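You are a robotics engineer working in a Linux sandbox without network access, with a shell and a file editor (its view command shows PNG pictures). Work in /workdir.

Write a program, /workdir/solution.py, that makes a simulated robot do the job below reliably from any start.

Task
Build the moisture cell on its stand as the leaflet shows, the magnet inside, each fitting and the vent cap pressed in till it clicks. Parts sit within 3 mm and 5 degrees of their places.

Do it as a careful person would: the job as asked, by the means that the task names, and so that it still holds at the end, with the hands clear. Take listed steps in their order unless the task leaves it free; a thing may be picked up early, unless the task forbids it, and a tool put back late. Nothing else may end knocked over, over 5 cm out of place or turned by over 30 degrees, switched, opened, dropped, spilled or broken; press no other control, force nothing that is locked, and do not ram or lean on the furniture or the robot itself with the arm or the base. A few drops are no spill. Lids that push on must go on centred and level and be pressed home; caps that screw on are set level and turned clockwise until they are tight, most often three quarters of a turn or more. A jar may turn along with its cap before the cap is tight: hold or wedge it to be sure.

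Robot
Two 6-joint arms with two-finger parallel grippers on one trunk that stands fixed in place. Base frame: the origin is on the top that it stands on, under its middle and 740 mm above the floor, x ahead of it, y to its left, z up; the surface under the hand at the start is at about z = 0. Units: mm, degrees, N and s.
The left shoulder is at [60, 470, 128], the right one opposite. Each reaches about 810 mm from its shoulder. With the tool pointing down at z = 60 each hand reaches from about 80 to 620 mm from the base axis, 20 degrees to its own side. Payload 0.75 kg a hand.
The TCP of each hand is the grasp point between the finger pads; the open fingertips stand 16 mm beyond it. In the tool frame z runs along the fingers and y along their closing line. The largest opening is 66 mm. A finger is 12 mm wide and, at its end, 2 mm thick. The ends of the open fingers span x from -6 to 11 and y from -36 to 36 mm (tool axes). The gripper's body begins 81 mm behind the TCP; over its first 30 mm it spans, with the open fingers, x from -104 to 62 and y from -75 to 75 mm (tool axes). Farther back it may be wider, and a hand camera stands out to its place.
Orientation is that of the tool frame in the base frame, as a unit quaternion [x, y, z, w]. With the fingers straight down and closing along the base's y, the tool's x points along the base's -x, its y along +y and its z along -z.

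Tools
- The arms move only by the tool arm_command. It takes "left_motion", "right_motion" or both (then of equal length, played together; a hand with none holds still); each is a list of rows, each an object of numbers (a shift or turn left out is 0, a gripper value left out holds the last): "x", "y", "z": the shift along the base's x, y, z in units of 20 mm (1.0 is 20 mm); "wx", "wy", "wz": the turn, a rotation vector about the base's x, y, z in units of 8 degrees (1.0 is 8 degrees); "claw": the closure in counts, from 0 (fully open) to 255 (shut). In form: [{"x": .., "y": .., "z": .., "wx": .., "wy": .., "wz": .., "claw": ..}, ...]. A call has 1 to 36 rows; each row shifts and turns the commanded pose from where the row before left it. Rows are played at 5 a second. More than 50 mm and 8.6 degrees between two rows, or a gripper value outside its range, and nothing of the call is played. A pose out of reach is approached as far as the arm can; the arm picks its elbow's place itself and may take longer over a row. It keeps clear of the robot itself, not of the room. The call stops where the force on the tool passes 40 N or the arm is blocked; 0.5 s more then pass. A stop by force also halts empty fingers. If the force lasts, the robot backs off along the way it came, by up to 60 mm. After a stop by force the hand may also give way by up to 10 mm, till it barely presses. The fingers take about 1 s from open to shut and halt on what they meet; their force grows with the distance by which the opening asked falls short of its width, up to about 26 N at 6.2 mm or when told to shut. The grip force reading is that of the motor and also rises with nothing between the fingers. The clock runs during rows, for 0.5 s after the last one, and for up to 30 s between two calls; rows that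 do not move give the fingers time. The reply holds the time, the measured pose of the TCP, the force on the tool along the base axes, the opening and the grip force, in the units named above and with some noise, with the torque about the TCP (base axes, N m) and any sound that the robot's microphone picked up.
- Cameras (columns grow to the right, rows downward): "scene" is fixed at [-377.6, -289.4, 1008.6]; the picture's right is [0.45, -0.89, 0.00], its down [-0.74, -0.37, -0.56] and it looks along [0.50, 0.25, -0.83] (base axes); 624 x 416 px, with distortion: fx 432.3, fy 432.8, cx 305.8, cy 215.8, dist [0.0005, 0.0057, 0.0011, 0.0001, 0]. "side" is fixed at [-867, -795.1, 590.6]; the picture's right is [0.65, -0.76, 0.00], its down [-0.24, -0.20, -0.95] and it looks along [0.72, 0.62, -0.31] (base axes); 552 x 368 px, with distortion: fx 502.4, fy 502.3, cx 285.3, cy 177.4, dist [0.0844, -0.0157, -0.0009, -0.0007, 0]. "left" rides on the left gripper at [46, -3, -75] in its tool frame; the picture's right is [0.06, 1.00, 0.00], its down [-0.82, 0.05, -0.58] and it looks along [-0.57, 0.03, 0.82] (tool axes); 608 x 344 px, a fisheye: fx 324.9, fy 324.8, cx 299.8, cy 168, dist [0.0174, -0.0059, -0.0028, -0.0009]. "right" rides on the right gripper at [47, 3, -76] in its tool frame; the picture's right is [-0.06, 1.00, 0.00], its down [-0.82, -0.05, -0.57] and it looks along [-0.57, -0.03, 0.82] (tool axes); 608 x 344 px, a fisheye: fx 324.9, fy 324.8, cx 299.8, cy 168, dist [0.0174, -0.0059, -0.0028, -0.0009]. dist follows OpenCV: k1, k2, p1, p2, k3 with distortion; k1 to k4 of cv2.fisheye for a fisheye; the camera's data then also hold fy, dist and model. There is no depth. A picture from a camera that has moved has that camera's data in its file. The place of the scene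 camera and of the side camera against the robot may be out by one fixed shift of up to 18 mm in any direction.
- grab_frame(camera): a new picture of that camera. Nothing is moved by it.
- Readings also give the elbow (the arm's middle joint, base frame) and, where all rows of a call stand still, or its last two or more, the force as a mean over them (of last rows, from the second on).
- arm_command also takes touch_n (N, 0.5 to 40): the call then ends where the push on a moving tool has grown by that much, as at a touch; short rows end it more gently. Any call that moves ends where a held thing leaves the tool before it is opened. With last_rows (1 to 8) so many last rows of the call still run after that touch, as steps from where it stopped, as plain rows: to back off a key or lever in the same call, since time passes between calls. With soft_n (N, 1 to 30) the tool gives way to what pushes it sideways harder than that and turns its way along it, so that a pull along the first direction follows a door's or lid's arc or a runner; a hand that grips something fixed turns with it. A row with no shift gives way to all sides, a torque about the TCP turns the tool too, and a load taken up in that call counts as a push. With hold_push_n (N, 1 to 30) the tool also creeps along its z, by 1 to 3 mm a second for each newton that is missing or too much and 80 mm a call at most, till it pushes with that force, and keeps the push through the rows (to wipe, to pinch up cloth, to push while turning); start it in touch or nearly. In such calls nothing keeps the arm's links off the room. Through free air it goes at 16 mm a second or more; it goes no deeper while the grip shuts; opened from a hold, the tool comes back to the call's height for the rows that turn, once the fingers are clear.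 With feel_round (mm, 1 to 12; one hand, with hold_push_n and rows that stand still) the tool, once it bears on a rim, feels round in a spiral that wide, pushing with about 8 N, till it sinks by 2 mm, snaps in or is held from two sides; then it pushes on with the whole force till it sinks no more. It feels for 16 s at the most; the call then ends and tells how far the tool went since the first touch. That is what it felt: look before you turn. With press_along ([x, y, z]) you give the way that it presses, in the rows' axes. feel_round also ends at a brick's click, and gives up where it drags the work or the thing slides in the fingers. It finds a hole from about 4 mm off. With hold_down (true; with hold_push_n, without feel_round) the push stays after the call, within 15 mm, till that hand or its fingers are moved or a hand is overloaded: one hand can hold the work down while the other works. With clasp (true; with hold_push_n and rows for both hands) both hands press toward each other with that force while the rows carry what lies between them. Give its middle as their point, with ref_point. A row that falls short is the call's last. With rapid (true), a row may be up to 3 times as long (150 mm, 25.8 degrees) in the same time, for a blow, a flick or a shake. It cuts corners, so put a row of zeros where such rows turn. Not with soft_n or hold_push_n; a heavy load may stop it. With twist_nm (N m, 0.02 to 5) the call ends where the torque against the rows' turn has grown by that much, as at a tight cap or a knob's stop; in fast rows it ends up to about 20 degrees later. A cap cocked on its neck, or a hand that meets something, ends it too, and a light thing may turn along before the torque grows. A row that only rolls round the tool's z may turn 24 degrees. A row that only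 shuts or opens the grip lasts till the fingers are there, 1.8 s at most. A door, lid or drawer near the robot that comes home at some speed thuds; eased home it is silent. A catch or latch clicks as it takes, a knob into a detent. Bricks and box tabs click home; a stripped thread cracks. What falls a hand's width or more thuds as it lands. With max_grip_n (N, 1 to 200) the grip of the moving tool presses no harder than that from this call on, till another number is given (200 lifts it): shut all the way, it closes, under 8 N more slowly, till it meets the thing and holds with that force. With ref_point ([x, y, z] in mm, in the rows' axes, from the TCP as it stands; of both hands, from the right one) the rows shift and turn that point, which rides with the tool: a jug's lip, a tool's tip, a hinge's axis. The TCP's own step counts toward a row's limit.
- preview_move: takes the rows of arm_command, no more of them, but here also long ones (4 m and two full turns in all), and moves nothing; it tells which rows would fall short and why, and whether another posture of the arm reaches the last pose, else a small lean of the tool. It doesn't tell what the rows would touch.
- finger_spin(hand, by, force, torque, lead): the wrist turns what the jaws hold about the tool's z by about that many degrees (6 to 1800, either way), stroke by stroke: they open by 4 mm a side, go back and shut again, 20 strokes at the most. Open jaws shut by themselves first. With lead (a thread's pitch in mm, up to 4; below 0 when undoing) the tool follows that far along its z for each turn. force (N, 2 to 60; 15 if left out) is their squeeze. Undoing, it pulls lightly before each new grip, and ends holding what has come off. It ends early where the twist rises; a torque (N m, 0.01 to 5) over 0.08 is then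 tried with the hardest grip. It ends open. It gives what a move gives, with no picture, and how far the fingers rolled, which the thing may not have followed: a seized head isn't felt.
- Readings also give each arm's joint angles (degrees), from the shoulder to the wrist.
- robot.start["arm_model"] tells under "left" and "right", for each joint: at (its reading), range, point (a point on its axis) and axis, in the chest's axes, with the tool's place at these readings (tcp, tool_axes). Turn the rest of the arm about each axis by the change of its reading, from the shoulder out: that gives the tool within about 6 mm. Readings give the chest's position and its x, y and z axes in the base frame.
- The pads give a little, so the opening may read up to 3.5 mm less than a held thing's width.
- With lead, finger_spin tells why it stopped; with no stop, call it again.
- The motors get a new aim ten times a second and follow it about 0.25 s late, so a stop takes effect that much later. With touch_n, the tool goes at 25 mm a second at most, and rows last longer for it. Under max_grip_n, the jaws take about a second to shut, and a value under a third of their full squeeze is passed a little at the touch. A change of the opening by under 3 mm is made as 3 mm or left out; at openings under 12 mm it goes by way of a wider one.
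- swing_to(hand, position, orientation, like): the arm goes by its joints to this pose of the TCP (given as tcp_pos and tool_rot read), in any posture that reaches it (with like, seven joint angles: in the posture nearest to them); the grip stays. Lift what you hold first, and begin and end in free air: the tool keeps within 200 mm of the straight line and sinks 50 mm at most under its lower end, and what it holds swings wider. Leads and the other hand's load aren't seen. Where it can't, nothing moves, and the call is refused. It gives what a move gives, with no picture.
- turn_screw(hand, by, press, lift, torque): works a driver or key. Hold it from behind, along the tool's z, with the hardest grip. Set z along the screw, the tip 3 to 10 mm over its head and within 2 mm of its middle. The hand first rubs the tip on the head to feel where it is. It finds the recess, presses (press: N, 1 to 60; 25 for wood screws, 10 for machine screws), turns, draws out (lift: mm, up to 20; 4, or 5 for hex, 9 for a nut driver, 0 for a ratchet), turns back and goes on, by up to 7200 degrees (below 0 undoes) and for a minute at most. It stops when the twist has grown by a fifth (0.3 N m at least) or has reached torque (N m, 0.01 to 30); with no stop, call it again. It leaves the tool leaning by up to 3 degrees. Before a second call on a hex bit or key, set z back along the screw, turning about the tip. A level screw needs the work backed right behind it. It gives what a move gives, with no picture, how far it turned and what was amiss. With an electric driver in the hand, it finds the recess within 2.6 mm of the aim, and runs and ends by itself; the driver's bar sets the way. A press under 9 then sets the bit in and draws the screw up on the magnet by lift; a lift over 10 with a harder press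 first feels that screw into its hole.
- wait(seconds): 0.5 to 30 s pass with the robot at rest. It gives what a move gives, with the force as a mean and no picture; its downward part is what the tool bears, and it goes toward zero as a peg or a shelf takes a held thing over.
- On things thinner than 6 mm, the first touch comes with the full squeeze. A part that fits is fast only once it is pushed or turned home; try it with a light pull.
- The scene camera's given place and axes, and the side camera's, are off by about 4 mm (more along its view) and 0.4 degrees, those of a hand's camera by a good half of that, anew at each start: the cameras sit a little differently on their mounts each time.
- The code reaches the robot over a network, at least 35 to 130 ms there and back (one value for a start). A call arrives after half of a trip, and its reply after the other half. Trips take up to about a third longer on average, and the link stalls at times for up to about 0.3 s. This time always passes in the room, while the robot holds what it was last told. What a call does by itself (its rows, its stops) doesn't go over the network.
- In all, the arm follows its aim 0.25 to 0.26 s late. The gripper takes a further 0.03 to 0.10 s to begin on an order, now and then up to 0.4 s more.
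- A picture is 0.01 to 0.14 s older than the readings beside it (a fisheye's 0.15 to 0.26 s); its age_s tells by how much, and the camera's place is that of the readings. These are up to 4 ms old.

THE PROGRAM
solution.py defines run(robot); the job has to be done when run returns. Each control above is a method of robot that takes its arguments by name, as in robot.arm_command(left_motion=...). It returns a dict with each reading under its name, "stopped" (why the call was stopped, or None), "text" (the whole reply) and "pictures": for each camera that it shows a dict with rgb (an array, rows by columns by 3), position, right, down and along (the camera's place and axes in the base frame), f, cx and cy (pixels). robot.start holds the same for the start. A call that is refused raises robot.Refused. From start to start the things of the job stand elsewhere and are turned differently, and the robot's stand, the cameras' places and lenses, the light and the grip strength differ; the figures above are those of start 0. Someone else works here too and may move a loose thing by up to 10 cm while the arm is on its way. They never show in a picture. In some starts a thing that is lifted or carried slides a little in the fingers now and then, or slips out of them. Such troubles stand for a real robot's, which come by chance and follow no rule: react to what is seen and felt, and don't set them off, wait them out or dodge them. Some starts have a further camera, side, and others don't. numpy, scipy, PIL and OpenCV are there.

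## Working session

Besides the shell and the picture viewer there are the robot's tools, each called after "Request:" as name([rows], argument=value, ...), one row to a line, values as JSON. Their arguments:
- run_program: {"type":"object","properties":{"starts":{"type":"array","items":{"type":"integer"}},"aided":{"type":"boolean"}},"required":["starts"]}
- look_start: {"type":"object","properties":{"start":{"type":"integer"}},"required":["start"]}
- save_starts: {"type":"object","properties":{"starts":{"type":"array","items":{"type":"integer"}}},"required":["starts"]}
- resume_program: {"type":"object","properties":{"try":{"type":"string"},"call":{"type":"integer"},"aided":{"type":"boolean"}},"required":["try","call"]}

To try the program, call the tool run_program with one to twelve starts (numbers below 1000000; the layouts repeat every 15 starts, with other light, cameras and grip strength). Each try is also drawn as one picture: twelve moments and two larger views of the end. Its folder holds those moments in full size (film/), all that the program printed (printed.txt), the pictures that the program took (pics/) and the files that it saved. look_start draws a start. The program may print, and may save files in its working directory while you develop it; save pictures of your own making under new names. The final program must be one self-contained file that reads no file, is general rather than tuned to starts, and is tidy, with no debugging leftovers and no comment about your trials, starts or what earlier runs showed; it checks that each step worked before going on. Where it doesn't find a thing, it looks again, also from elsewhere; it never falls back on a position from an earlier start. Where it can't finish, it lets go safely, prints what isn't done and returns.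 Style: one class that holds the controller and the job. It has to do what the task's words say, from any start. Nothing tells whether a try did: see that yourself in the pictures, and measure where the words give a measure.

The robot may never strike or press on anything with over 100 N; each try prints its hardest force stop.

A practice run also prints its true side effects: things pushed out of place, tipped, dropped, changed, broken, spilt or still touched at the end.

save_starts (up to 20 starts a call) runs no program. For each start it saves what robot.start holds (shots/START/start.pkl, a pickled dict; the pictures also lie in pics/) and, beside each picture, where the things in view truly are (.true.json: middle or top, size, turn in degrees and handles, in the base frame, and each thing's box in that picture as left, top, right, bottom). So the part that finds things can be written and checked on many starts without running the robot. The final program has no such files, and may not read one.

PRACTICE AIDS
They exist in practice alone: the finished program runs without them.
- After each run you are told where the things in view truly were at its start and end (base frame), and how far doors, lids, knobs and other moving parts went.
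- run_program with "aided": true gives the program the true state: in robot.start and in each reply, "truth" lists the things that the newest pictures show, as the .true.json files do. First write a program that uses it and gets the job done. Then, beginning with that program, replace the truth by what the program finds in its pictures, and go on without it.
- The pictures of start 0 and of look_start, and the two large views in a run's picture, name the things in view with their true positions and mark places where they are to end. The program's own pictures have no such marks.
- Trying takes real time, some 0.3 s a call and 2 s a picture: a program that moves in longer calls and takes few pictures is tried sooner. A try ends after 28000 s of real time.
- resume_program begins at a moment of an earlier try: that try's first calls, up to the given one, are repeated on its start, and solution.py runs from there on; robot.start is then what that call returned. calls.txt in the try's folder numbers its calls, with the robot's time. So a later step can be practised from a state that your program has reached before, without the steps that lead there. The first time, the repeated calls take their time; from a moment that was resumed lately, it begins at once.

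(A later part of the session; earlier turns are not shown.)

```bash
cd /workdir; cat src/c_things.py
```

```text
# ---------------------------------------------------------------- the things
# The stand's frame lies on the bench under the middle of its ring, x toward the rod.

DECK = 62.0
STAND_LOW, STAND_HIGH = (-65, -60, 3), (95, 60, DECK)
STAND_MIDDLE = (15, 0, 52, 0, 0, 0)
ROD_X, ROD_TOP = 68.0, 189.0


def point(x, y, z):
    return np.array([x, y, z], float)


def stand_shape(eye):
    return np.vstack([
        box_outline(STAND_LOW, STAND_HIGH, 5, eye, 14),
        rim(UP * 76, 38, eye, 'far', 24, -1), rim(UP * DECK, 38, eye, 'near', 24, -1),
        rim(UP * DECK, 31, eye, 'far', 16, 1, 0.65), rim(UP * 73, 31, eye, 'near', 16, 1, 0.65),
        rim(point(ROD_X, 0, 138.5), 10, eye, 'near', 8, -1, 0.7),
        flanks(point(ROD_X, 0, 64), 5, 23, eye, 6, -1)])


def finger_shape(opening):
    """The edges of both fingers as the hand's camera sees them, in the tool's frame."""
    parts = []
    for s in (-1, 1):
        near, far, back, inner = (point(x, s * (y + opening / 2), z) for x, y, z in (
            (8.4, 0, 15.6), (-1.9, -0.1, 15.3), (14.1, 16, -16.4), (-16.8, 4, -26.4)))
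        parts += [edge(near, back, (-1, -s, -1), 14), edge(near, far, (0, s, -1), 6),
                  edge(far, inner, (1, s, 0), 14)]
    return lambda eye: np.vstack(parts)


def finger_body(opening, side):
    """Points on the edges of one finger, in the tool's frame."""
    levels = np.array([16, 11, 5, -2, -10, -20, -30, -42, -60, -80], float)
    x0, x1, thick = (np.interp(-levels, [-16, 14, 42, 80], v) for v in (
        (-3, -12, -22, -22), (9, 14, 20, 20), (2, 17, 30, 30)))
    return np.vstack([np.c_[x, side * (opening / 2 + y), levels]
                      for x in (x0, (x0 + x1) / 2, x1) for y in (0 * thick, thick)])


def grid_points(xs, ys, zs):
    return np.stack(np.meshgrid(xs, ys, zs), -1).reshape(-1, 3).astype(float)


HAND_BODY = np.vstack([
    grid_points(np.linspace(-40, 62, 7), np.linspace(-75, 75, 10), (-81,)),
    grid_points((-40, 10, 62), np.linspace(-75, 75, 10), (-96, -111)),
    grid_points((-104, -88, -72, -56), (-35, -17, 0, 17, 35), (-81, -115, -150)),
    grid_points((-40, 0, 45), (-45, -15, 15, 45), (-135, -160, -185, -210, -235)),
    grid_points((40, 60), (-12, 12), (-68,))])


# The vessel's and the lid's frames lie under their middles, the lid's x toward its eye.
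# A fitting's and the cap's frames lie at the shoulder between head and plug.

LID_TOP, LID_SEAT = 19.0, 141.0
RACK_TOP, RACK_PITCH = 92.0, 37.7
HOLDER_TOP, SOCKET = 12.0, point(35, 0, 22)
PLUG = 12.0


def fitting(port, slot, head, below, hue=None, radius=8.0, stem=2.0):
    """A fitting: its port in the lid, its slot in the rack, its head's height and its length below that."""
    return SimpleNamespace(
        port=point(*(16.26 * np.array(port)), LID_TOP), slot=point(slot * RACK_PITCH, 0, RACK_TOP),
        head=head, below=below, hue=hue, radius=radius,
        shape=tube_shape if hue is None else lambda eye: head_shape(eye, radius - 0.25, head),
        body=[(radius, 0, head), (6, -PLUG, 0)] + [(stem, -below, -PLUG)] * (below > PLUG))


def fallen_shape(name):
    """The outline of a fitting or of the cap that lies on its side or stands on its head."""
    body, coloured = PARTS[name].body, name in FITTINGS and PARTS[name].hue is not None
    layers = [COLOUR if coloured else GREY, COLOUR if coloured and name != 'platinum electrode' else GREY, GREY]
    insets = [1.5 if name == 'drying tube' else 0.2, 0.2, 0.2]      # the tube's glass wall hardly shows

    def end(eye, z, radius, outward, layer):
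        rows = rim(UP * z, radius - 0.5, eye, 'far' if (eye[2] - z) * outward > 0 else 'near', 8, 1, 0.6, layer)
        rows[:, 3:6] += UP * outward
        return rows

    def shape(eye):
        radius, _, top = body[0]
        crown = end(eye, top, radius, 1, layers[0])
        if unit(eye)[2] < -0.75:
            return np.vstack([rim(UP * 0, radius, eye, 'far', 14, layer=layers[0]), crown])
        sides = [flanks(UP * (low + 1), r - inset, high - low - 2, eye, 3 + int((high - low) / 6), 1, layer)
                 for (r, low, high), inset, layer in zip(body, insets, layers)]
        return np.vstack(sides + [crown, end(eye, body[-1][1], body[-1][0], -1, layers[len(body) - 1])])
    return shape


def head_shape(eye, radius, height):
    parts = [flanks(UP, radius, height - 3, eye, 8, 1, COLOUR),
             rim(UP * 0, radius, eye, 'near' if eye[2] > 0 else 'far', 10, 1, 0.8, COLOUR),
             rim(UP * height, radius - 0.8, eye, 'far' if eye[2] > height else 'near', 10, 1, 0.7, COLOUR)]
    if unit(eye - UP * height)[2] > 0.3:
        parts.append(rim(UP * height, 4, eye, 'all', 16, -1, layer=COLOUR))
    return np.vstack(parts)


def tube_shape(eye):
    """The drying tube's glass rim."""
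    return np.vstack([rim(UP * 84, 11, eye, 'all', 24), rim(UP * 84, 9, eye, 'all', 24, -1)])


def cell_shape(filled):
    """The lid on the vessel: the rings round its empty ports and the tops of the fittings in the others."""
    def shape(eye):
        parts = [rim(UP * LID_TOP, 45, eye, 'far', 16, layer=EITHER)]
        for name in FITTINGS:
            part = PARTS[name]
            layer = GREY if part.hue is None else COLOUR
            if name not in filled:
                parts += [rim(part.port + UP * 0.4, radius, eye, 'all', 16, sign, layer=layer)
                          for radius, sign in ((9.5, 1), (7.6, -1))]
            elif part.hue is not None:
                parts.append(rim(part.port + UP * part.head, 4, eye, 'all', 12, -1, layer=COLOUR))
        return np.vstack(parts)
    return shape


def vessel_shape(eye):
    return np.vstack([rim(UP * 87, 42, eye, 'all', 60), rim(UP * 87, 36.5, eye, 'all', 48, -1)])


def shape_at_stand(name):
    """The outline of a part where it is seen against the stand, which may be brighter than the part."""
    def shape(eye):
        rows = PARTS[name].shape(eye)
        rows[rows[:, 9] == GREY, 9] = EITHER
        return rows
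    return cell_shape(()) if name == 'lid' else shape


def lid_shape(eye):
    boss = point(ROD_X, 0, 0)
    disc = np.vstack([rim(UP * LID_TOP, 45, eye, 'far', 36, 1, 0.95), rim(UP * 7, 45, eye, 'near', 30, 1, 0.9)])
    ear = np.vstack([rim(boss + UP * 27, 12, eye, 'far', 14), rim(boss + UP * 7, 12, eye, 'near', 10)])
    parts = [disc[(disc[:, 0] < 0) | (abs(disc[:, 1]) > 15)], ear[ear[:, 0] > ROD_X - 6],
             rim(boss + UP * 27, 6, eye, 'near', 6, -1, 0.7)]
    for name in FITTINGS:
        port = PARTS[name].port
        parts.append(rim(port - UP * 0.7, 6.6, eye, 'near', 6, -1, 0.7))
        if name in ('septum stopper', 'dosing tip', 'platinum electrode'):
            parts.append(rim(port, 9.3, eye, 'all', 10, 1, layer=COLOUR))
    return np.vstack(parts)


def cap_shape(eye):
    return np.vstack([rim(UP * 15, 11.3, eye, 'far', 14), rim(UP * 0.5, 11.8, eye, 'near', 12),
                      flanks(UP, 11.9, 13, eye, 3), rim(UP * 15, 1.3, eye, 'all', 8, -1)])


def magnet_shape(eye):
    along = unit(np.array([1, 0, 0]) - unit(eye) * unit(eye)[0])
    across = np.cross(unit(eye), along)
    parts = []
    for s in (-1, 1):
        angles = np.radians(np.linspace(-65, 65, 6))[:, None]
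        radial = s * np.cos(angles) * along + np.sin(angles) * across
        end, side = point(11.2, 0, 0), 4.3 * s * across
        parts += [edge(side - end, side + end, side / 4.3, 9),
                  outline(s * end + 4.3 * radial, radial, np.cross(unit(eye), radial))]
    return np.vstack(parts)


def level_rectangle(half_length, half_width, z, count):
    """The edges of a level top that is brighter than what is round it."""
    return box_outline((-half_length, -half_width, z - 0.01), (half_length, half_width, z), 0, UP * 1e4, count)


def holder_shape(eye):
    """The dark plate for the small parts, and the hole of the socket on it."""
    return np.vstack([level_rectangle(60, 25, HOLDER_TOP, 14), rim(SOCKET, 8.6, eye, 'all', 24, -1)])


def rack_shape(names):
    """The rack with those of the coloured fittings that still stand in it."""
    def shape(eye):
        parts = [box_outline((-105, -35, RACK_TOP - 5), (105, 35, RACK_TOP), 0, eye, 12)]
        for part in (PARTS[name] for name in names if PARTS[name].hue is not None):
            parts.append(part.shape(eye - part.slot) + np.r_[part.slot, np.zeros(7)])
        return np.vstack(parts)
    return shape


PARTS = {
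    'vessel': SimpleNamespace(shape=vessel_shape, body=[(31, 0, 55), (41, 55, 86)]),
    'magnet': SimpleNamespace(shape=magnet_shape, body=[(15, -4, 4)]),
    'lid': SimpleNamespace(shape=lid_shape, body=[(34, 0, 7), (45, 7, LID_TOP)]),
    'septum stopper': fitting((0, 0), -1, 20, 12, hue=0),
    'dosing tip': fitting((-1, 1), 2, 34, 62, hue=135),
    'drain tip': fitting((-1, -1), 0, 34, 74, hue=48),
    'platinum electrode': fitting((1, 1), -2, 52, 66, hue=220, stem=3.0),
    'drying tube': fitting((1, -1), 1, 84, 12, radius=11.0),
    'vent cap': SimpleNamespace(shape=cap_shape, body=[(12, 0, 15), (7.5, -8, 0)]),
}
FITTINGS = [name for name, part in PARTS.items() if hasattr(part, 'port')]
LARGE = ('vessel', 'lid')


def shape_of(name, pose, racked):
    """The outline of a thing in the way that it stands or lies."""
    if name == 'rack':
        return rack_shape(racked)
    return fallen_shape(name) if stance_of(pose) else PARTS[name].shape


def rest_of(name, tilt):
    """The height of a thing's frame over what it stands or lies on."""
    if name not in PARTS:
        return 0.0
    body = PARTS[name].body
    return {0: -min(bottom for _, bottom, _ in body), 90: body[0][0], 180: body[0][2]}[tilt]


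def middle_of(name, pose):
    """The place on a thing at which to look."""
    heights = {'rack': RACK_TOP, 'vessel': 87, 'lid': LID_TOP, 'magnet': 0,
               'drying tube': 36 if stance_of(pose) else 84}
    return apply(pose, UP * heights[name] if name in heights else UP * PARTS[name].body[0][2] / 2)


def resting(name, place, yaw, tilt, level=0.0):
    """The pose of a thing that rests at a level with its middle over a place."""
    pose = upright(UP * (level + rest_of(name, tilt)), yaw, tilt)
    return shifted(pose, (place - middle_of(name, pose)) * [1, 1, 0])


def turns_of(name, tilt):
    """The yaws at which a thing looks different."""
    if name == 'magnet':
        return range(0, 180, 12)
    return range(0, 360, 8) if name in ('lid', 'rack') or tilt == 90 else (0,)


def tilts_of(name):
    """The ways in which a loose thing may be found on the bench."""
    return (0, 90, 180) if name in ('septum stopper', 'vent cap') else (90,) if name in FITTINGS else (0,)


def freedom(name, pose, across, up, yaw):
    """The expected errors of a resting thing's place, height and yaw, as shifts and turns in its own axes."""
    vertical = abs(pose[2, :3]) > 0.7
    return np.r_[np.where(vertical, up, across), vertical * yaw * (len(turns_of(name, stance_of(pose))) > 1)]


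def alike(pose, other, name):
    """Whether two poses of a thing are much the same."""
    axis = 0 if name in ('lid', 'rack') else 2
    return length(pose[:3, 3] - other[:3, 3]) < 6 and pose[:3, axis] @ other[:3, axis] > 0.98


def hull_of(name):
    """Points on a thing's surface, in its own frame."""
    if name == 'magnet':
        return grid_points((-14, -7, 0, 7, 14), (-3, 3), (-3, 3))
    if name == 'holder':
        return grid_points(range(-60, 61, 10), (-25, -12, 0, 12, 25), (6,))
    rings = [(0, *cylinder) for cylinder in PARTS[name].body] + [(ROD_X, 12, 7, 27)] * (name == 'lid')
    return np.vstack([rim(point(x, 0, z), radius, UP, 'all', 4 + int(radius / 2))[:, :3]
                      for x, radius, bottom, top in rings
                      for z in np.linspace(bottom, top, 2 + int((top - bottom) / 20))])


def colour_spots(view, hue):
    """Pixels at the middles of the larger patches of a colour."""
    hsv = cv2.cvtColor(view.rgb, cv2.COLOR_RGB2HSV)
    mask = (abs(wrapped(hsv[..., 0] - hue)) < 22) & (hsv[..., 1] > 0.4) & (view.layers[COLOUR] > 35)
    _, _, stats, middles = cv2.connectedComponentsWithStats(mask.astype(np.uint8) * view.free)
    return [middles[k] for k in 1 + np.argsort(-stats[1:, cv2.CC_STAT_AREA])[:4]
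            if stats[k, cv2.CC_STAT_AREA] > 30]


def has_colour(view, name, pose):
    """Whether a view shows a coloured fitting's own colour at its head; other things always pass."""
    if name not in FITTINGS or PARTS[name].hue is None:
        return True
    spots = grid_points((-4, 0, 4), (-4, 0, 4), np.linspace(3, PARTS[name].head - 3, 5))
    mean = pick(view.rgb, project(view, apply(pose, spots))).mean(0)
    hue, saturation, _ = cv2.cvtColor(mean[None, None], cv2.COLOR_RGB2HSV)[0, 0]
    return abs(wrapped(hue - PARTS[name].hue)) < 24 and saturation > 0.25


def bright_spots(view, z, least, most):
    """Poses at height z of bright patches of a given area in mm2, x along their length."""
    grey, found = view.layers[GREY], []
    for level in (0.35, 0.5, 0.75):
        dark, bright = np.percentile(grey[view.free > 0], (15, 99.95))
        mask = (grey > dark + level * (bright - dark)).astype(np.uint8) * view.free
        count, labels, stats, middles = cv2.connectedComponentsWithStats(mask)
        for k in range(1, count):
            place = at_height(view, middles[k], z)
            area = stats[k, cv2.CC_STAT_AREA] * (length(place - view.pose[:3, 3]) / view.focal[0]) ** 2
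            on_bench = BENCH[0] < place[0] < BENCH[1] and BENCH[2] < place[1] < BENCH[3]
            if least < area < most and on_bench and all(length(place - p[:3, 3]) > 4 for p in found):
                points = at_height(view, np.argwhere(labels == k)[:, ::-1], z)[:, :2]
                found.append(upright(place, bearing(np.linalg.eigh(np.cov(points.T))[1][:, 1])))
    return found


def rack_guesses(view):
    """Poses of the rack that two coloured heads in a view suggest."""
    heads = [(part.slot[0], at_height(view, pixel, RACK_TOP + part.head / 2))
             for part in (PARTS[name] for name in FITTINGS) if part.hue is not None
             for pixel in colour_spots(view, part.hue)]
    return [upright((a - unit((b - a) * [1, 1, 0]) * along_a) * [1, 1, 0], bearing(b - a))
            for along_a, a in heads for along_b, b in heads
            if along_b > along_a and abs(length((b - a)[:2]) - (along_b - along_a)) < 8]


def on_level(view, name, pose, like):
    """The pose, set level and moved along the line of sight to the height of another."""
    middle = at_height(view, project(view, middle_of(name, pose)), middle_of(name, like)[2])
    return shifted(levelled(pose), middle - middle_of(name, levelled(pose)))


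def best_turned(view, name, place, tilt, level, reach):
    """The resting pose near a place at which a part's outline best fits a view."""
    guesses = [resting(name, place, yaw, tilt, level) for yaw in turns_of(name, tilt)]
    return on_level(view, name, align(view, shape_of(name, guesses[0], ()), guesses, reach), guesses[0])


def guesses_for(view, name):
    """Poses at which a view may show a thing on the bench, or a small part on the holder, the stand or the rack."""
    if name == 'vessel':
        return [upright(place) for place in circles([view], 87, (42, -36.5), 2)]
    if name == 'lid':
        return [best_turned(view, name, place, 0, 0, 4) for place in circles([view], 14, (45,), 2)]
    if name == 'magnet':
        return [on_level(view, name, pose, upright(UP * z)) for pose in bright_spots(view, 4, 90, 450) for z in (4, 16)]
    if name == 'vent cap':
        return [best_turned(view, name, pose[:3, 3], tilt, 0, 4)
                for pose in bright_spots(view, 14, 220, 950) for tilt in tilts_of(name)]
    if name == 'drying tube':
        return [best_turned(view, name, pose[:3, 3], 90, 0, 12) for pose in bright_spots(view, 11, 500, 2600)]
    if name in FITTINGS:
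        return [best_turned(view, name, at_height(view, pixel, level + 8), tilt, level, 10)
                for pixel in colour_spots(view, PARTS[name].hue)[:2]
                for level in (0, DECK, RACK_TOP) for tilt in tilts_of(name)]
    top = level_rectangle(105, 35, RACK_TOP, 60)
    return rack_guesses(view) or [pose @ upright((0, 0, 0), yaw) for yaw in (0, 180)
                                  for pose in spotted([view], top, range(0, 180, 4), 2, 3.0)]


def find_leaflet(views):
    """The leaflet's pose, from its foot and the sides of its base; None if the views do not show it."""
    rows = np.vstack([edge((0, -250, 2), (0, 250, 2), (-1, 0, 0), 160)]
                     + [edge((0, y, 2), (120, y, 2), (0, np.sign(y), 0), 40) for y in (-210, 210)])
    found = spotted(views, rows, np.arange(-40, 40, 1.5), 1, 3.0)
    return found[0] if found else None


def find_holder(views):
    """The pose of the holder for the small parts; None if the views do not show it."""
    for guess in spotted(views, level_rectangle(60, 25, HOLDER_TOP, 40), range(0, 180, 3), 2, floor=1.0):
        middle = apply(guess, UP * HOLDER_TOP)
        near = sorted((view for view in views if shown(view, project(view, middle))),
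                      key=lambda view: length(view.pose[:3, 3] - middle))[:4]
        fits = [fit(near, holder_shape, guess @ upright((0, 0, 0), yaw), (4, 4, 0, 0, 0, 4), (5, 3, 2), 3)
                for yaw in (0, 180) if near]
        say('  holder', [(f.pose[:2, 3], round(bearing(f.pose[:3, 0])), round(f.match, 2), round(f.sight, 2)) for f in fits])
        if fits and max(seen.match for seen in fits) > 0.5:
            return max(fits, key=lambda seen: seen.match).pose
    return None


def support(views, shape, pose):
    """How strongly some views show a shape at a pose: matching edge points count for it, missing ones against."""
    total = 0.0
    for view in views:
        seen = trace(view, shape, pose, 2.5, 14)
        if seen.visible > 0.3 * seen.total:
            total += (len(seen.points) - 0.4 * seen.visible) / seen.total
    return total


# ---------------------------------------------------------------- room
# An obstacle is a function that gives the distances of points from its surface.

def block(pose, low, high):
    middle, half = np.add(low, high) / 2, np.subtract(high, low) / 2
    into = inverse(pose)

    def distance(points):
        out = abs(apply(into, points) - middle) - half
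        return np.linalg.norm(np.maximum(out, 0), axis=-1) + np.minimum(out.max(-1), 0)
    return distance


def post(pose, radius, bottom, top, bore=-1e3):
    into = inverse(pose)

    def distance(points):
        p = apply(into, points)
        out = np.hypot(p[:, 0], p[:, 1])
        side, ends = np.maximum(out - radius, bore - out), np.maximum(bottom - p[:, 2], p[:, 2] - top)
        return np.hypot(np.maximum(side, 0), np.maximum(ends, 0)) + np.minimum(np.maximum(side, ends), 0)
    return distance


def octagon(pose, half, top):
    squares = [block(pose @ upright((0, 0, 0), yaw), (-half, -half, 0), (half, half, top)) for yaw in (0, 45)]
    return lambda points: np.maximum(squares[0](points), squares[1](points))


def bar(start, end, radius):
    start, way = np.array(start, float), np.subtract(end, start)

    def distance(points):
        share = np.clip((points - start) @ way / (way @ way), 0, 1)
        return np.linalg.norm(points - start - share[:, None] * way, axis=1) - radius
    return distance


def arm_obstacles(arm):
    elbow, wrist, _ = links(arm, arm.joints + arm.offsets)
    tool = true_pose(arm, arm.joints)
    return [bar(arm.shoulder, elbow, 60), bar(elbow, wrist, 50), bar(wrist, apply(tool, UP * -100), 55),
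            block(tool, (-104, -75, -150), (62, 75, -75)), block(tool, (-20, -55, -80), (20, 55, 16))]


def fixed_obstacles(arms):
    """The robot's mast and the feet of its arms."""
    found = [post(frame(), 55, 0, 110), bar((0, 0, 60), (-110, 0, 600), 28),
             block(frame(), (-200, -80, 560), (30, 80, 800))]
    for arm in arms:
        foot = upright(arm.shoulder * [1, 1, 0])
        found += [octagon(foot, 104, 22), post(foot, 57, 0, 200), block(foot, (-200, -55, 0), (0, 55, 80))]
    return found


def guard_gap(arm, q, opening):
    """How far a hand is from the zone round its arm's foot into which the robot itself will not move it."""
    foot = arm.shoulder * [1, 1, 0]
    balls = [(x, side * y, z) for x, y, z in ((4, opening / 2 + 9, -9), (-5, 16, -118)) for side in (-1, 1)]
    return (bar(foot + UP * 8, foot + UP * 17, 112)(apply(forward(arm, q), balls)) - (20, 20, 82, 82)).min()


def stand_obstacles(pose):
    rod = nudged(pose, (ROD_X, 0, 0, 0, 0, 0))
    return [block(pose, STAND_LOW, STAND_HIGH), post(pose, 38, DECK, 76),
            post(rod, 5, DECK, ROD_TOP), post(rod, 10, 138, 148)]


def thing_obstacles(name, pose):
    if name == 'stand':
        return stand_obstacles(pose)
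    if name == 'rack':
        return [block(pose, (-105, -35, 0), (105, 35, RACK_TOP))]
    if name == 'leaflet':
        return [block(nudged(pose, (0, 0, 0, 0, 30, 0)), (-3, -215, 0), (30, 215, 310)),
                block(pose, (140, -215, 0), (200, 215, 265)), block(pose, (0, -215, 0), (200, 215, 8))]
    if name == 'holder':
        return [block(pose, (-58.5, -23.5, 0), (58.5, 23.5, HOLDER_TOP))]
    if name == 'socket':
        pegs = [post(pose @ frame((x, y, 0)), 1.5, 0, HOLDER_TOP + 4) for x in (-36, -16) for y in (-6, 6)]
        return pegs + [post(pose @ frame(SOCKET), 12, -SOCKET[2], 0)]
    if name == 'vessel':
        return [post(pose, 31, 0, 62, 27.5), post(pose, 36, 62, 74, 30), post(pose, 41, 74, 86, 33.5)]
    if name == 'magnet':
        return [bar(apply(pose, (-11, 0, 0)), apply(pose, (11, 0, 0)), 4)]
    found = [post(pose, *cylinder) for cylinder in PARTS[name].body]
    return found + [post(nudged(pose, (ROD_X, 0, 0, 0, 0, 0)), 12, 7, 27)] * (name == 'lid')


# ---------------------------------------------------------------- grips

PAD_X = 3.0
PADS = point(PAD_X, 0, 12)
HOVER = 14.0        # the open fingers come straight down from this height
EMPTY = 2.0         # shut fingers that read less than this hold nothing
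REGRIP = -3.0       # a part whose hold rates lower than this for setting it in is set down and taken anew
ASIDES = ((0, 0), (0, 1.3), (0, -1.3), (1.3, 0), (-1.3, 0), (0, 2.6), (0, -2.6), (0, 0))


def pinch(place, heading, lean, depth):
    """The tool pose whose pads meet at a place, depth mm beyond the TCP."""
    return nudged(tool_at(place, heading, lean), (-PAD_X, 0, -depth, 0, 0, 0))


def tip_drop(lean, depth):
    """How far the fingers' lowest corner lies under the place where their pads meet."""
    return 6 * abs(np.sin(np.radians(lean))) + (16 - depth) * np.cos(np.radians(lean))


def grip(tool, width, opening, cost):
    """A way to hold a thing: the tool's pose in its frame, the width held, the opening to come with, a cost."""
    return SimpleNamespace(tool=tool, width=width, opening=opening, cost=cost)


def drags_of(name):
    """Ways to hold the lid or the holder that do for sliding it over the bench."""
    if name == 'lid':
        return [grip(pinch((ROD_X, 0, 20.5 + tip_drop(lean, 13)), heading, lean, 13), 24, 38, lean / 5)
                for lean in (0, 15, 30) for heading in range(0, 360, 30)]
    return [grip(pinch((x, 0, 3 + tip_drop(lean, 13)), heading, lean, 13), 50, 64, lean / 5 + abs(x) / 6)
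            for x in (-48, -24, 0, 52) for lean in (0, 15, 30) for heading in (0, 180)]


def grips_of(name, tilt):
    """Ways to take a part that stands, lies or is turned over."""
    radius, _, top = PARTS[name].body[0]
    if tilt == 90:
        return [grip(pinch((0, 0, max(top - 11, top * 0.65)), 180 * (lean < 0), lean, 12.5), 2 * radius,
                     2 * radius + 13, (abs(lean) - 50) / 4 + 4 * (lean > 0)) for lean in (-52, -62, -75, -90, 58, 72, 90)]
    if tilt == 180:
        return [grip(pinch((0, 0, top - 10.5), 0, lean, 12), 2 * radius, 2 * radius + 13, 0) for lean in (138, 144)]
    if name == 'vessel':
        return [grip(pinch((0, side * 39, 85.5), 0, lean, 10), 5.7, 30, abs(lean) / 8)
                for lean in (0, 12, 24, 36) for side in (-1, 1)]
    if name == 'lid':
        return [grip(pinch((ROD_X, 0, 20.5 + tip_drop(lean, 13)), heading, lean, 13), 24, 40, abs(lean) / 5)
                for lean in (0, 10, 18, 26, 34, -12, -26) for heading in (-90, 90)]
    if name == 'magnet':
        ways = [(0, heading, 8, 24, abs(heading) / 4) for heading in (0, -18, 18, -32, 32)]
        ways += [(aside, 90 + skew, 30, 40, 4 + 2 * abs(aside) + abs(skew) / 3)
                 for aside in (0, -2, 2) for skew in (0, -9, 9)]
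        return [grip(pinch((0, aside, tip_drop(lean, 14) - 3), heading, lean, 14), width, opening, cost + abs(lean) / 5)
                for lean in (0, 12, 24, 34, -12) for aside, heading, width, opening, cost in ways]
    if name == 'vent cap':
        return [grip(pinch((0, 0, 9), 0, lean, 11), 24, 40, abs(lean - 15) / 8) for lean in (0, 15, 28, 38, 48)]
    return [grip(pinch((0, 0, max(top - 11, 14)), 0, lean, 9), 2 * radius, 2 * radius + 13, abs(lean - 15) / 8)
            for lean in (0, 15, 28, 38, 48)]


def slid_poses(name, pose, tool):
    """Poses into which a held part may have slid; the vessel and the lid, held at one side, may also have tipped."""
    pads = tool @ frame(PADS)
    spins = [(0, 0)] + [np.roll((angle, 0), k) for angle in (-12, -8, -4, 4, 8, 12) for k in (0, 1) if name in LARGE]
    return [shifted(nudged(pads, (0, 0, 0, *spin, 0)) @ inverse(pads) @ pose, -UP * drop)
            for drop in range(13) for spin in spins]


def yaws_of(name, tilt):
    """The turns about the upright that leave a part as it is."""
    return (0,) if tilt == 90 else {'lid': (0,), 'magnet': (0, 180)}.get(name, range(0, 360, 10))


def backed(pose, distance):
    """A tool pose drawn back along the fingers."""
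    return nudged(pose, (0, 0, -distance, 0, 0, 0))


def rise_of(name):
    """How far a part has to be raised from its seat to be free of it."""
    return PARTS[name].below + 12 if name in FITTINGS else {'vessel': 24, 'magnet': 52, 'lid': 50}.get(name, 20)


def poses_round(name, tool):
    """The tool's poses on its way to and from a part, and with the part."""
    return [backed(tool, 55), backed(tool, 25), tool] + [
        shifted(tool, UP * height) for height in (HOVER / 2, HOVER, rise_of(name) * 0.6, rise_of(name))]


PLAIN = [(UP * 0, 10, 13, 0)]       # as entries_of, for a part that is only set down


def entries_of(name):
    """The narrow places on a part's way down into its seat.

    Each has the point that has to find its way in and three heights of the part over its seat:
    where that starts, where it is through at the latest, and how far to go.
    """
    if name in FITTINGS:
        below = PARTS[name].below
        return [(-UP * below, below, below - 4.5, below - 9)] * (below > PLUG) + [(-UP * PLUG, PLUG, 7.5, 3)]
    return {'vessel': [(UP * 0, 14, 2.5, -1)], 'magnet': PLAIN, 'vent cap': [(UP * -8, 8, 5.2, 2.5)],
            'lid': [(point(ROD_X, 0, 7), 41, 35.5, 30), (UP * 0, 7, 3, -0.5)]}[name]
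```

```bash
cd /workdir; cat src/d_control.py src/e_route.py
```

```text
class CellBuilder:
    """Controls the two arms and does the job."""

    def __init__(self, robot):
        self.robot = robot
        self.arms = {side: make_arm(side, robot.start) for side in ('left', 'right')}
        self.things = {}
        self.hints = {}
        self.views = []
        self.done = []
        self.in_rack = set(FITTINGS)
        self.failures = []
        self.slid = []
        self.reply = None
        self.clicks = 0
        self.note(robot.start)
        for arm in self.arms.values():
            arm.aim = arm.read.copy()
            reported = make_view(robot.start['pictures'][arm.side]).pose
            arm.eye_shift = reported[:3, 3] - (arm.read @ CAMERA_IN_TOOL[arm.side])[:3, 3]

    # ------------------------------------------------------------ readings

    def note(self, reply):
        """Takes over the readings of a reply."""
        self.reply = reply
        self.clicks += any(word in str(reply.get('heard')) for word in ('snap', 'click'))
        for side, arm in self.arms.items():
            arm.read = frame(reply[side + '_tcp_pos'], Rotation.from_quat(reply[side + '_tool_rot']).as_matrix())
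            angles = np.array(reply[side + '_joint angles'], float)[JOINTS] * arm.signs
            exact = backward(arm, arm.read, 1 if angles[4] > 0 else -1)
            arm.joints = exact if exact is not None and abs(exact - angles).max() < 2 else angles
            arm.opening = reply[side + '_opening']

    def where(self, arm):
        """The true pose of an arm's tool."""
        return corrected(arm, arm.joints, arm.read)

    def other(self, arm):
        return self.arms['left' if arm.side == 'right' else 'right']

    def look(self, arm):
        """A new view from an arm's camera."""
        view = make_view(self.robot.grab_frame(camera=arm.side)['pictures'][arm.side])
        view.arm, view.joints, view.reported = arm, arm.joints, shifted(view.pose, -arm.eye_shift)
        view.pose = nudged(corrected(arm, view.joints, view.reported), arm.mount)
        for side in (-1, 1):
            hide(view, apply(self.where(arm), finger_body(arm.opening, side)), 8)
        return view

    # ------------------------------------------------------------ motion

    def play(self, arm, aims, rest=1, claw=None):
        """Leads the commanded pose through the aims; tells whether all rows were played."""
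        rows, last = [], arm.aim
        for aim in aims:
            shift, spin = aim[:3, 3] - last[:3, 3], turn_of(aim[:3, :3] @ last[:3, :3].T)
            count = int(max(length(shift) / 48, length(spin) / 8.4)) + 1
            values = np.r_[shift / 20, spin / 8] / count
            rows += [dict(zip(('x', 'y', 'z', 'wx', 'wy', 'wz'), map(float, values))) for _ in range(count)]
            last = aim
        rows += [{'x': 0.0} for _ in range(rest)]
        if claw is not None:
            rows[0]['claw'] = claw
        arm.aim = last
        for first in range(0, len(rows), 36):
            try:
                self.note(self.robot.arm_command(**{arm.side + '_motion': rows[first:first + 36]}))
                stopped = self.reply['stopped'] or 'out of reach' in self.reply['text']
            except self.robot.Refused:
                stopped = True
            if stopped:
                self.rebase(arm)
                return False
        return True

    def rebase(self, arm):
        """Takes the commanded pose to be the one that holds the arm where it is."""
        arm.lag = np.zeros(6)
        arm.aim = forward(arm, arm.joints + lead(arm, arm.joints))

    def follow(self, arm, path, learn=True, rest=1):
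        """Moves through joint readings, each commanded ahead by the joint's sag and friction."""
        aims, last = [], arm.joints
        for q in path:
            going = abs(q - last) > 0.1
            arm.way, last = np.where(going, np.sign(q - last), arm.way), np.where(going, q, last)
            aims.append(forward(arm, q + lead(arm, q)))
        done = self.play(arm, aims, rest)
        if done and learn:
            arm.lag = np.clip(arm.lag + 0.7 * np.clip(path[-1] - arm.joints, -2, 2), -2.5, 2.5)
        return done

    def line(self, arm, start, end, step):
        """Joint readings along a straight way of the tool; None if it leaves the arm's reach."""
        twist = twist_between(start, end)
        count = int(1.57 * max(length(twist[:3]) / step, length(twist[3:]) / min(step / 3, 7))) + 2
        path = [joints_for(arm, nudged(start, share * twist), 1.0) for share in eased(count)]
        if any(q is None for q in path) or abs(np.diff(path, axis=0)).max() > 60:
            return None
        return path

    def move(self, arm, pose, step, learn=True):
        """Moves the tool along a straight line, by at most step mm a row."""
        path = self.line(arm, self.where(arm), pose, step)
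        return path is not None and self.follow(arm, path, learn)

    def settle(self, arm, pose):
        """Brings the tool, in free air, closer to a pose that it is near to; tells whether nothing stopped it."""
        goal = joints_for(arm, pose, 0.5)
        for _ in range(4):
            miss = twist_between(pose, self.where(arm))
            if goal is None or (length(miss[:3]) < 1.5 and length(miss[3:]) < 1.0):
                break
            if not self.follow(arm, [goal]):
                return False
        return True

    def creep(self, arm, spot, target, drop=0.0):
        """One small step: down by drop, and by the wrist, which sticks least, to bring a spot over a target."""
        slopes = levers(arm, arm.joints, spot)[:2]
        miss = (target - apply(self.where(arm), spot))[:2]
        ease = np.array([0.005, 0, 0, 1, 1, 0])
        step = ease * (slopes.T @ np.linalg.solve((slopes * ease) @ slopes.T + 0.1 * np.eye(2), miss))
        step = np.clip(0.7 * step, -1.5, 1.5) * (length(miss) > 0.3)
        step[5] = -step[3] * np.cos(np.radians(arm.joints[4]))
        step += backward(arm, shifted(arm.read, -UP * drop)) - arm.joints
        before = lead(arm, arm.joints)
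        arm.way = np.where(abs(step) > 0.06, np.sign(step), arm.way)
        return self.play(arm, [forward(arm, backward(arm, arm.aim) + step + lead(arm, arm.joints) - before)])

    def steer(self, arm, spot, target, within=0.5):
        """Brings a spot that rides with the tool over a target."""
        for _ in range(6):
            if length((target - apply(self.where(arm), spot))[:2]) < within:
                break
            self.creep(arm, spot, target)

    def lower(self, arm, spot, goal, step=1.5):
        """Lowers a spot in small steered steps till it is at the goal, rests or clicks; gives its height over it."""
        heights = [apply(self.where(arm), spot)[2] - goal[2]]
        patience, clicks = int(np.ceil(6 / step)), self.clicks
        while heights[-1] > 0.6 and (len(heights) <= patience + 1 or heights[-1 - patience] - heights[-1] > 1.2):
            played = self.creep(arm, spot, goal, min(step, heights[-1] + 1))
            heights.append(apply(self.where(arm), spot)[2] - goal[2])
            say('       low', 10 * (apply(self.where(arm), spot) - goal), np.array(self.reply[arm.side + '_ft_force']))
            if not played or self.clicks > clicks:
                break
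        return heights[-1]

    def push(self, arm, spot, forces):
        """Presses straight down at a spot with rising force till something clicks, then eases off."""
        base, clicks, last = backward(arm, arm.aim), self.clicks, 0
        give = -np.degrees(levers(arm, arm.joints, spot)[2]) / 1000 / STIFFNESS
        for force in forces:
            played = self.play(arm, [forward(arm, base + give * f) for f in np.linspace(last, force, 4)[1:]], rest=2)
            say('       push', force, apply(self.where(arm), spot), np.array(self.reply[arm.side + '_ft_force']))
            if not played:
                return
            last = force
            if self.clicks > clicks:
                break
        self.play(arm, [forward(arm, base + give * f) for f in np.linspace(last, 0, 4)[1:]])

    def open_to(self, arm, opening):
        """Sets the fingers' opening; 0 grips with the full force."""
        if opening == 0 or abs(opening - arm.opening) > 2:
            self.play(arm, [], rest=4, claw=int(round(255 * (1 - min(opening, 66) / 66))))

    # ------------------------------------------------------------ keeping clear

    def obstacles(self, arm):
        """What an arm has to keep clear of, by name; what has not been seen yet is allowed for broadly."""
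        found = {name: thing_obstacles(name, pose) for name, pose in self.things.items() if name != arm.load}
        found['bench'] = [lambda points: points[:, 2]]
        found['robot'] = fixed_obstacles(self.arms.values())
        found['other arm'] = arm_obstacles(self.other(arm))
        found.setdefault('rack', [block(frame(), (-100, -430, 0), (400, 430, 200))])
        found.setdefault('leaflet', [block(frame(), (350, -100, 0), (700, 650, 270))])
        return found

    def clearance(self, arm, path, opening=None, load=None, ignore=(), under=()):
        """For each set of joint readings, how far the hand and its load stay from all obstacles.

        The fingers may come close to the tops of the things named in under.
        """
        opening = arm.opening if opening is None else opening
        hand = np.vstack([HAND_BODY, finger_body(opening, -1), finger_body(opening, 1)]
                         + ([] if load is None else [load]))
        points, own = [], []
        for q in path:
            elbow, wrist, tool = links(arm, q + arm.offsets)
            placed = apply(tool, hand)
            points.append(np.vstack([placed, np.linspace(elbow, wrist, 6) - UP * 45]) + arm.shift)
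            own.append(min(bar(arm.shoulder, elbow, 50)(placed).min(), guard_gap(arm, q, opening)))
        flat = np.vstack(points)
        nearest = np.min([obstacle(flat + UP * 12 * (name in under))
                          for name, group in self.obstacles(arm).items() if name not in ignore
                          for obstacle in group], 0)
        return np.minimum(nearest.reshape(len(path), -1).min(1), own)

    def swing(self, arm, start, end, step):
        """Joint readings from one posture evenly to another."""
        span = sum(length(a[:3, 3] - b[:3, 3]) for a, b in (
            (forward(arm, start), forward(arm, (start + end) / 2)),
            (forward(arm, (start + end) / 2), forward(arm, end))))
        count = int(1.57 * max(span / step, abs(end - start).max() / 7)) + 2
        return [start + (end - start) * share for share in eased(count)]

    def routes(self, arm, goal, step):
        """Ways to a posture, the low and short ones first."""
        start, end = self.where(arm), true_pose(arm, goal)
        yield self.swing(arm, arm.joints, goal, step)
        for height in range(100, 420, 30):
            if height > min(start[2, 3], end[2, 3]) + 10:
                tops = [shifted(p, UP * max(height - p[2, 3], 0)) for p in (start, end)]
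                rise, fall = self.line(arm, start, tops[0], step), self.line(arm, tops[1], end, step)
                if rise and fall:
                    yield rise + self.swing(arm, rise[-1], fall[0], step) + fall
        dice = np.random.default_rng(0)
        for size in np.linspace(0.2, 1, 150):
            out, back = (dice.uniform((-90 * size, -90 * size, 0), (90 * size, 90 * size, 170)) for _ in range(2))
            rise = self.line(arm, start, shifted(start, out), step) or [arm.joints]
            fall = self.line(arm, shifted(end, back), end, step) or [goal]
            via = (rise[-1] + fall[0]) / 2 + dice.uniform(0, size) * dice.normal(size=6) * (25, 20, 20, 25, 20, 40)
            via = np.clip(via, np.maximum(arm.low + 5, (-170, -90, 30, -170, 15, -170)), arm.high - 5)
            yield rise + self.swing(arm, rise[-1], via, step) + self.swing(arm, via, fall[0], step) + fall

    def travel(self, arm, pose):
        """Takes the hand to a pose by a way that keeps clear of everything; tells whether it got there.

        Where no way is wide, it takes a narrow one slowly.
        """
        goal = joints_for(arm, pose)
        if goal is None:
            return False
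        load = None if arm.load is None else apply(arm.grasp, hull_of(arm.load))
        ends = self.clearance(arm, [arm.joints, goal], load=load)
        for margin, widening, step in ((15, 0.15, 40 if load is None else 25), (7, 0.03, 15)):
            for path in self.routes(arm, goal, step):
                places = np.array([forward(arm, q)[:3, 3] for q in [arm.joints] + path])
                gone = np.cumsum(np.linalg.norm(np.diff(places, axis=0), axis=1))
                needed = np.minimum(ends[0] + widening * gone, ends[1] + widening * (gone[-1] - gone))
                if np.all(self.clearance(arm, path, load=load) > np.minimum(needed, margin) - 2):
                    if not self.follow(arm, path, rest=2):
                        return False
                    if max(abs(arm.lag).max(), abs(goal - arm.joints).max()) > 2.4:
                        self.rebase(arm)
                    return length(self.where(arm)[:3, 3] - pose[:3, 3]) < 12 or self.move(arm, pose, 10)
        return False

    def park(self, arm):
        """Takes a hand out of the other's way."""
        pose = tool_at(arm.shoulder + (190, 0, 200), 0, 0)
        return length(self.where(arm)[:3, 3] - pose[:3, 3]) < 20 or self.travel(arm, pose)

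    def viewpoint(self, arm, target, distance, heading, lean, off_axis=28.0):
        """The tool pose whose camera sees the target this far away and this far off the fingers' line."""
        pose = tool_at(target, heading, lean)
        in_tool = CAMERA_IN_TOOL[arm.side][:3, 3] + distance * about_y(-off_axis)[:, 2]
        return shifted(pose, -pose[:3, :3] @ in_tool)

    def go_and_look(self, arm, poses, margin=20.0):
        """Looks from the first of the poses that is free; None if none is."""
        for pose in poses:
            q = joints_for(arm, pose, 6)
            if q is not None and self.clearance(arm, [q])[0] > margin and self.travel(arm, pose):
                return self.look(arm)
        return None

    # ------------------------------------------------------------ calibration

    def sight_stand(self, view, guess, reach):
        """The stand's pose as this view shows it, or None."""
        eye = view.pose[:3, 3]
        guesses = [frame(eye + (guess[:3, 3] - eye) * scale, turn(unit(guess[:3, 3] - eye) * roll) @ guess[:3, :3])
                   for scale in (0.96, 1, 1.04) for roll in (-4, -2, 0, 2, 4)]
        found = fit([view], stand_shape, align(view, stand_shape, guesses, reach),
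                    (40, 40, 40, 12, 12, 12), (8, 5, 3, 2, 2))
        return found.pose if found.match > 0.55 and found.sight > 0.6 else None

    def find_stand(self, arm):
        """Looks over the bench till it sees the stand and notes its rough pose; tells whether it did."""
        for y in (0, 120, -120, 240, -240):
            target = point(150, y, 60)
            heading = bearing(target - arm.shoulder)
            view = self.go_and_look(arm, (self.viewpoint(arm, target, d, heading, 10) for d in (380, 430)))
            for middle in circles([view], 74, (-38, 31), 4) if view else ():
                guess = align(view, stand_shape, [upright(middle, yaw) for yaw in range(0, 360, 6)], 12)
                pose = self.sight_stand(view, guess, 8)
                if pose is not None:
                    ring = at_height(view, project(view, apply(pose, UP * DECK)), DECK)
                    self.things['stand'] = upright(ring * [1, 1, 0], bearing(pose[:3, 0]))
                    return True
        self.park(arm)
        return False

    def calibrate(self, arm):
        """Looks at the stand from several postures, to learn the errors of the arm and of its camera."""
        target = apply(self.things['stand'], (15, 0, 60))
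        views = []
        for swing, lean, off_axis in ((0, 0, 32), (-35, -12, 36), (-65, 5, 28), (-35, 25, 20), (0, 35, 18),
                                      (35, 25, 20), (65, 5, 28), (35, -12, 36), (0, 15, 20)):
            heading = bearing(target - arm.shoulder)
            view = self.go_and_look(arm, (
                self.viewpoint(arm, target, d, heading + share * swing, lean + more, off_axis)
                for share in (1, 0.7, 0.4) for more in (0, 10, 20) for d in range(240, 440, 20)))
            if view is not None:
                views.append(view)
                self.learn_from(arm, view, 50 if len(arm.sightings) < 3 else 16)
        if len(arm.sightings) < 4:
            return False
        self.learn_fingers(arm, views)
        self.views += views
        self.dev_cal(arm, views)
        return True

    def learn_from(self, arm, view, reach):
        """Adds a view of the stand to an arm's sightings."""
        seen = self.sight_stand(view, self.things['stand'], reach)
        if seen is not None:
            arm.sightings.append((view.joints, view.reported, inverse(view.pose) @ nudged(seen, STAND_MIDDLE)))
            self.fit_errors()

    def learn_fingers(self, arm, views):
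        """Finds the fingertips in the mean of an arm's pictures, in which all else is blurred."""
        mean = SimpleNamespace(**vars(views[0]))
        mean.layers, mean.free = np.mean([v.layers for v in views], 0), np.ones_like(mean.free)
        mean.pose = nudged(CAMERA_IN_TOOL[arm.side], arm.mount)
        shape = finger_shape(arm.opening)
        guess = align(mean, shape, [frame(mean.pose[:3, 2] * d) for d in (-4, -2, 0, 2, 4)], 14, 1)
        found = fit([mean], shape, frame(guess[:3, 3]), (5, 5, 5, 0, 0, 0), (4, 3, 2, 2), 1.5, frame())
        self.dev_fing = (found.pose[:3, 3], found.match)
        if found.match > 0.55 and length(found.pose[:3, 3]) < 6:
            arm.fingertips = apply(inverse(mean.pose) @ found.pose, UP * 16)
            self.fit_errors()

    def fit_errors(self):
        """Fits the stand's place and both arms' joint offsets, base shifts and camera mounts to all sightings."""
        arms = list(self.arms.values())
        spread = np.r_[1e3, 1e3, 1e3, np.tile(np.r_[1.5, 1, 1, 3, 3, 3, 3, 3, 3, 2.5, 2.5, 4.5, 0.3, 0.3, 0.3], 2)]

        def misses(x):
            self.things['stand'] = upright((x[0], x[1], 0), x[2])
            middle, found = nudged(self.things['stand'], STAND_MIDDLE), []
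            for arm, errors in zip(arms, x[3:].reshape(2, 15)):
                arm.offsets, arm.shift, arm.mount = errors[:6], errors[6:9], errors[9:]
                found += [twist_between(middle, nudged(corrected(arm, q, reported), arm.mount) @ relative)
                          / np.repeat((0.4, 0.2), 3) for q, reported, relative in arm.sightings]
            for arm in arms:
                if arm.fingertips is not None:
                    camera = nudged(CAMERA_IN_TOOL[arm.side], arm.mount)
                    found.append((apply(camera, arm.fingertips) - UP * 16) / (0.3, 0.2, 0.5))
            return np.concatenate(found)

        stand = self.things['stand']
        start = np.r_[stand[:2, 3], bearing(stand[:3, 0]),
                      np.ravel([np.r_[arm.offsets, arm.shift, arm.mount] for arm in arms])]
        self.dev_res = misses(improved(misses, start, spread, (50, 10, 4, 2.5, 2.5)))
```

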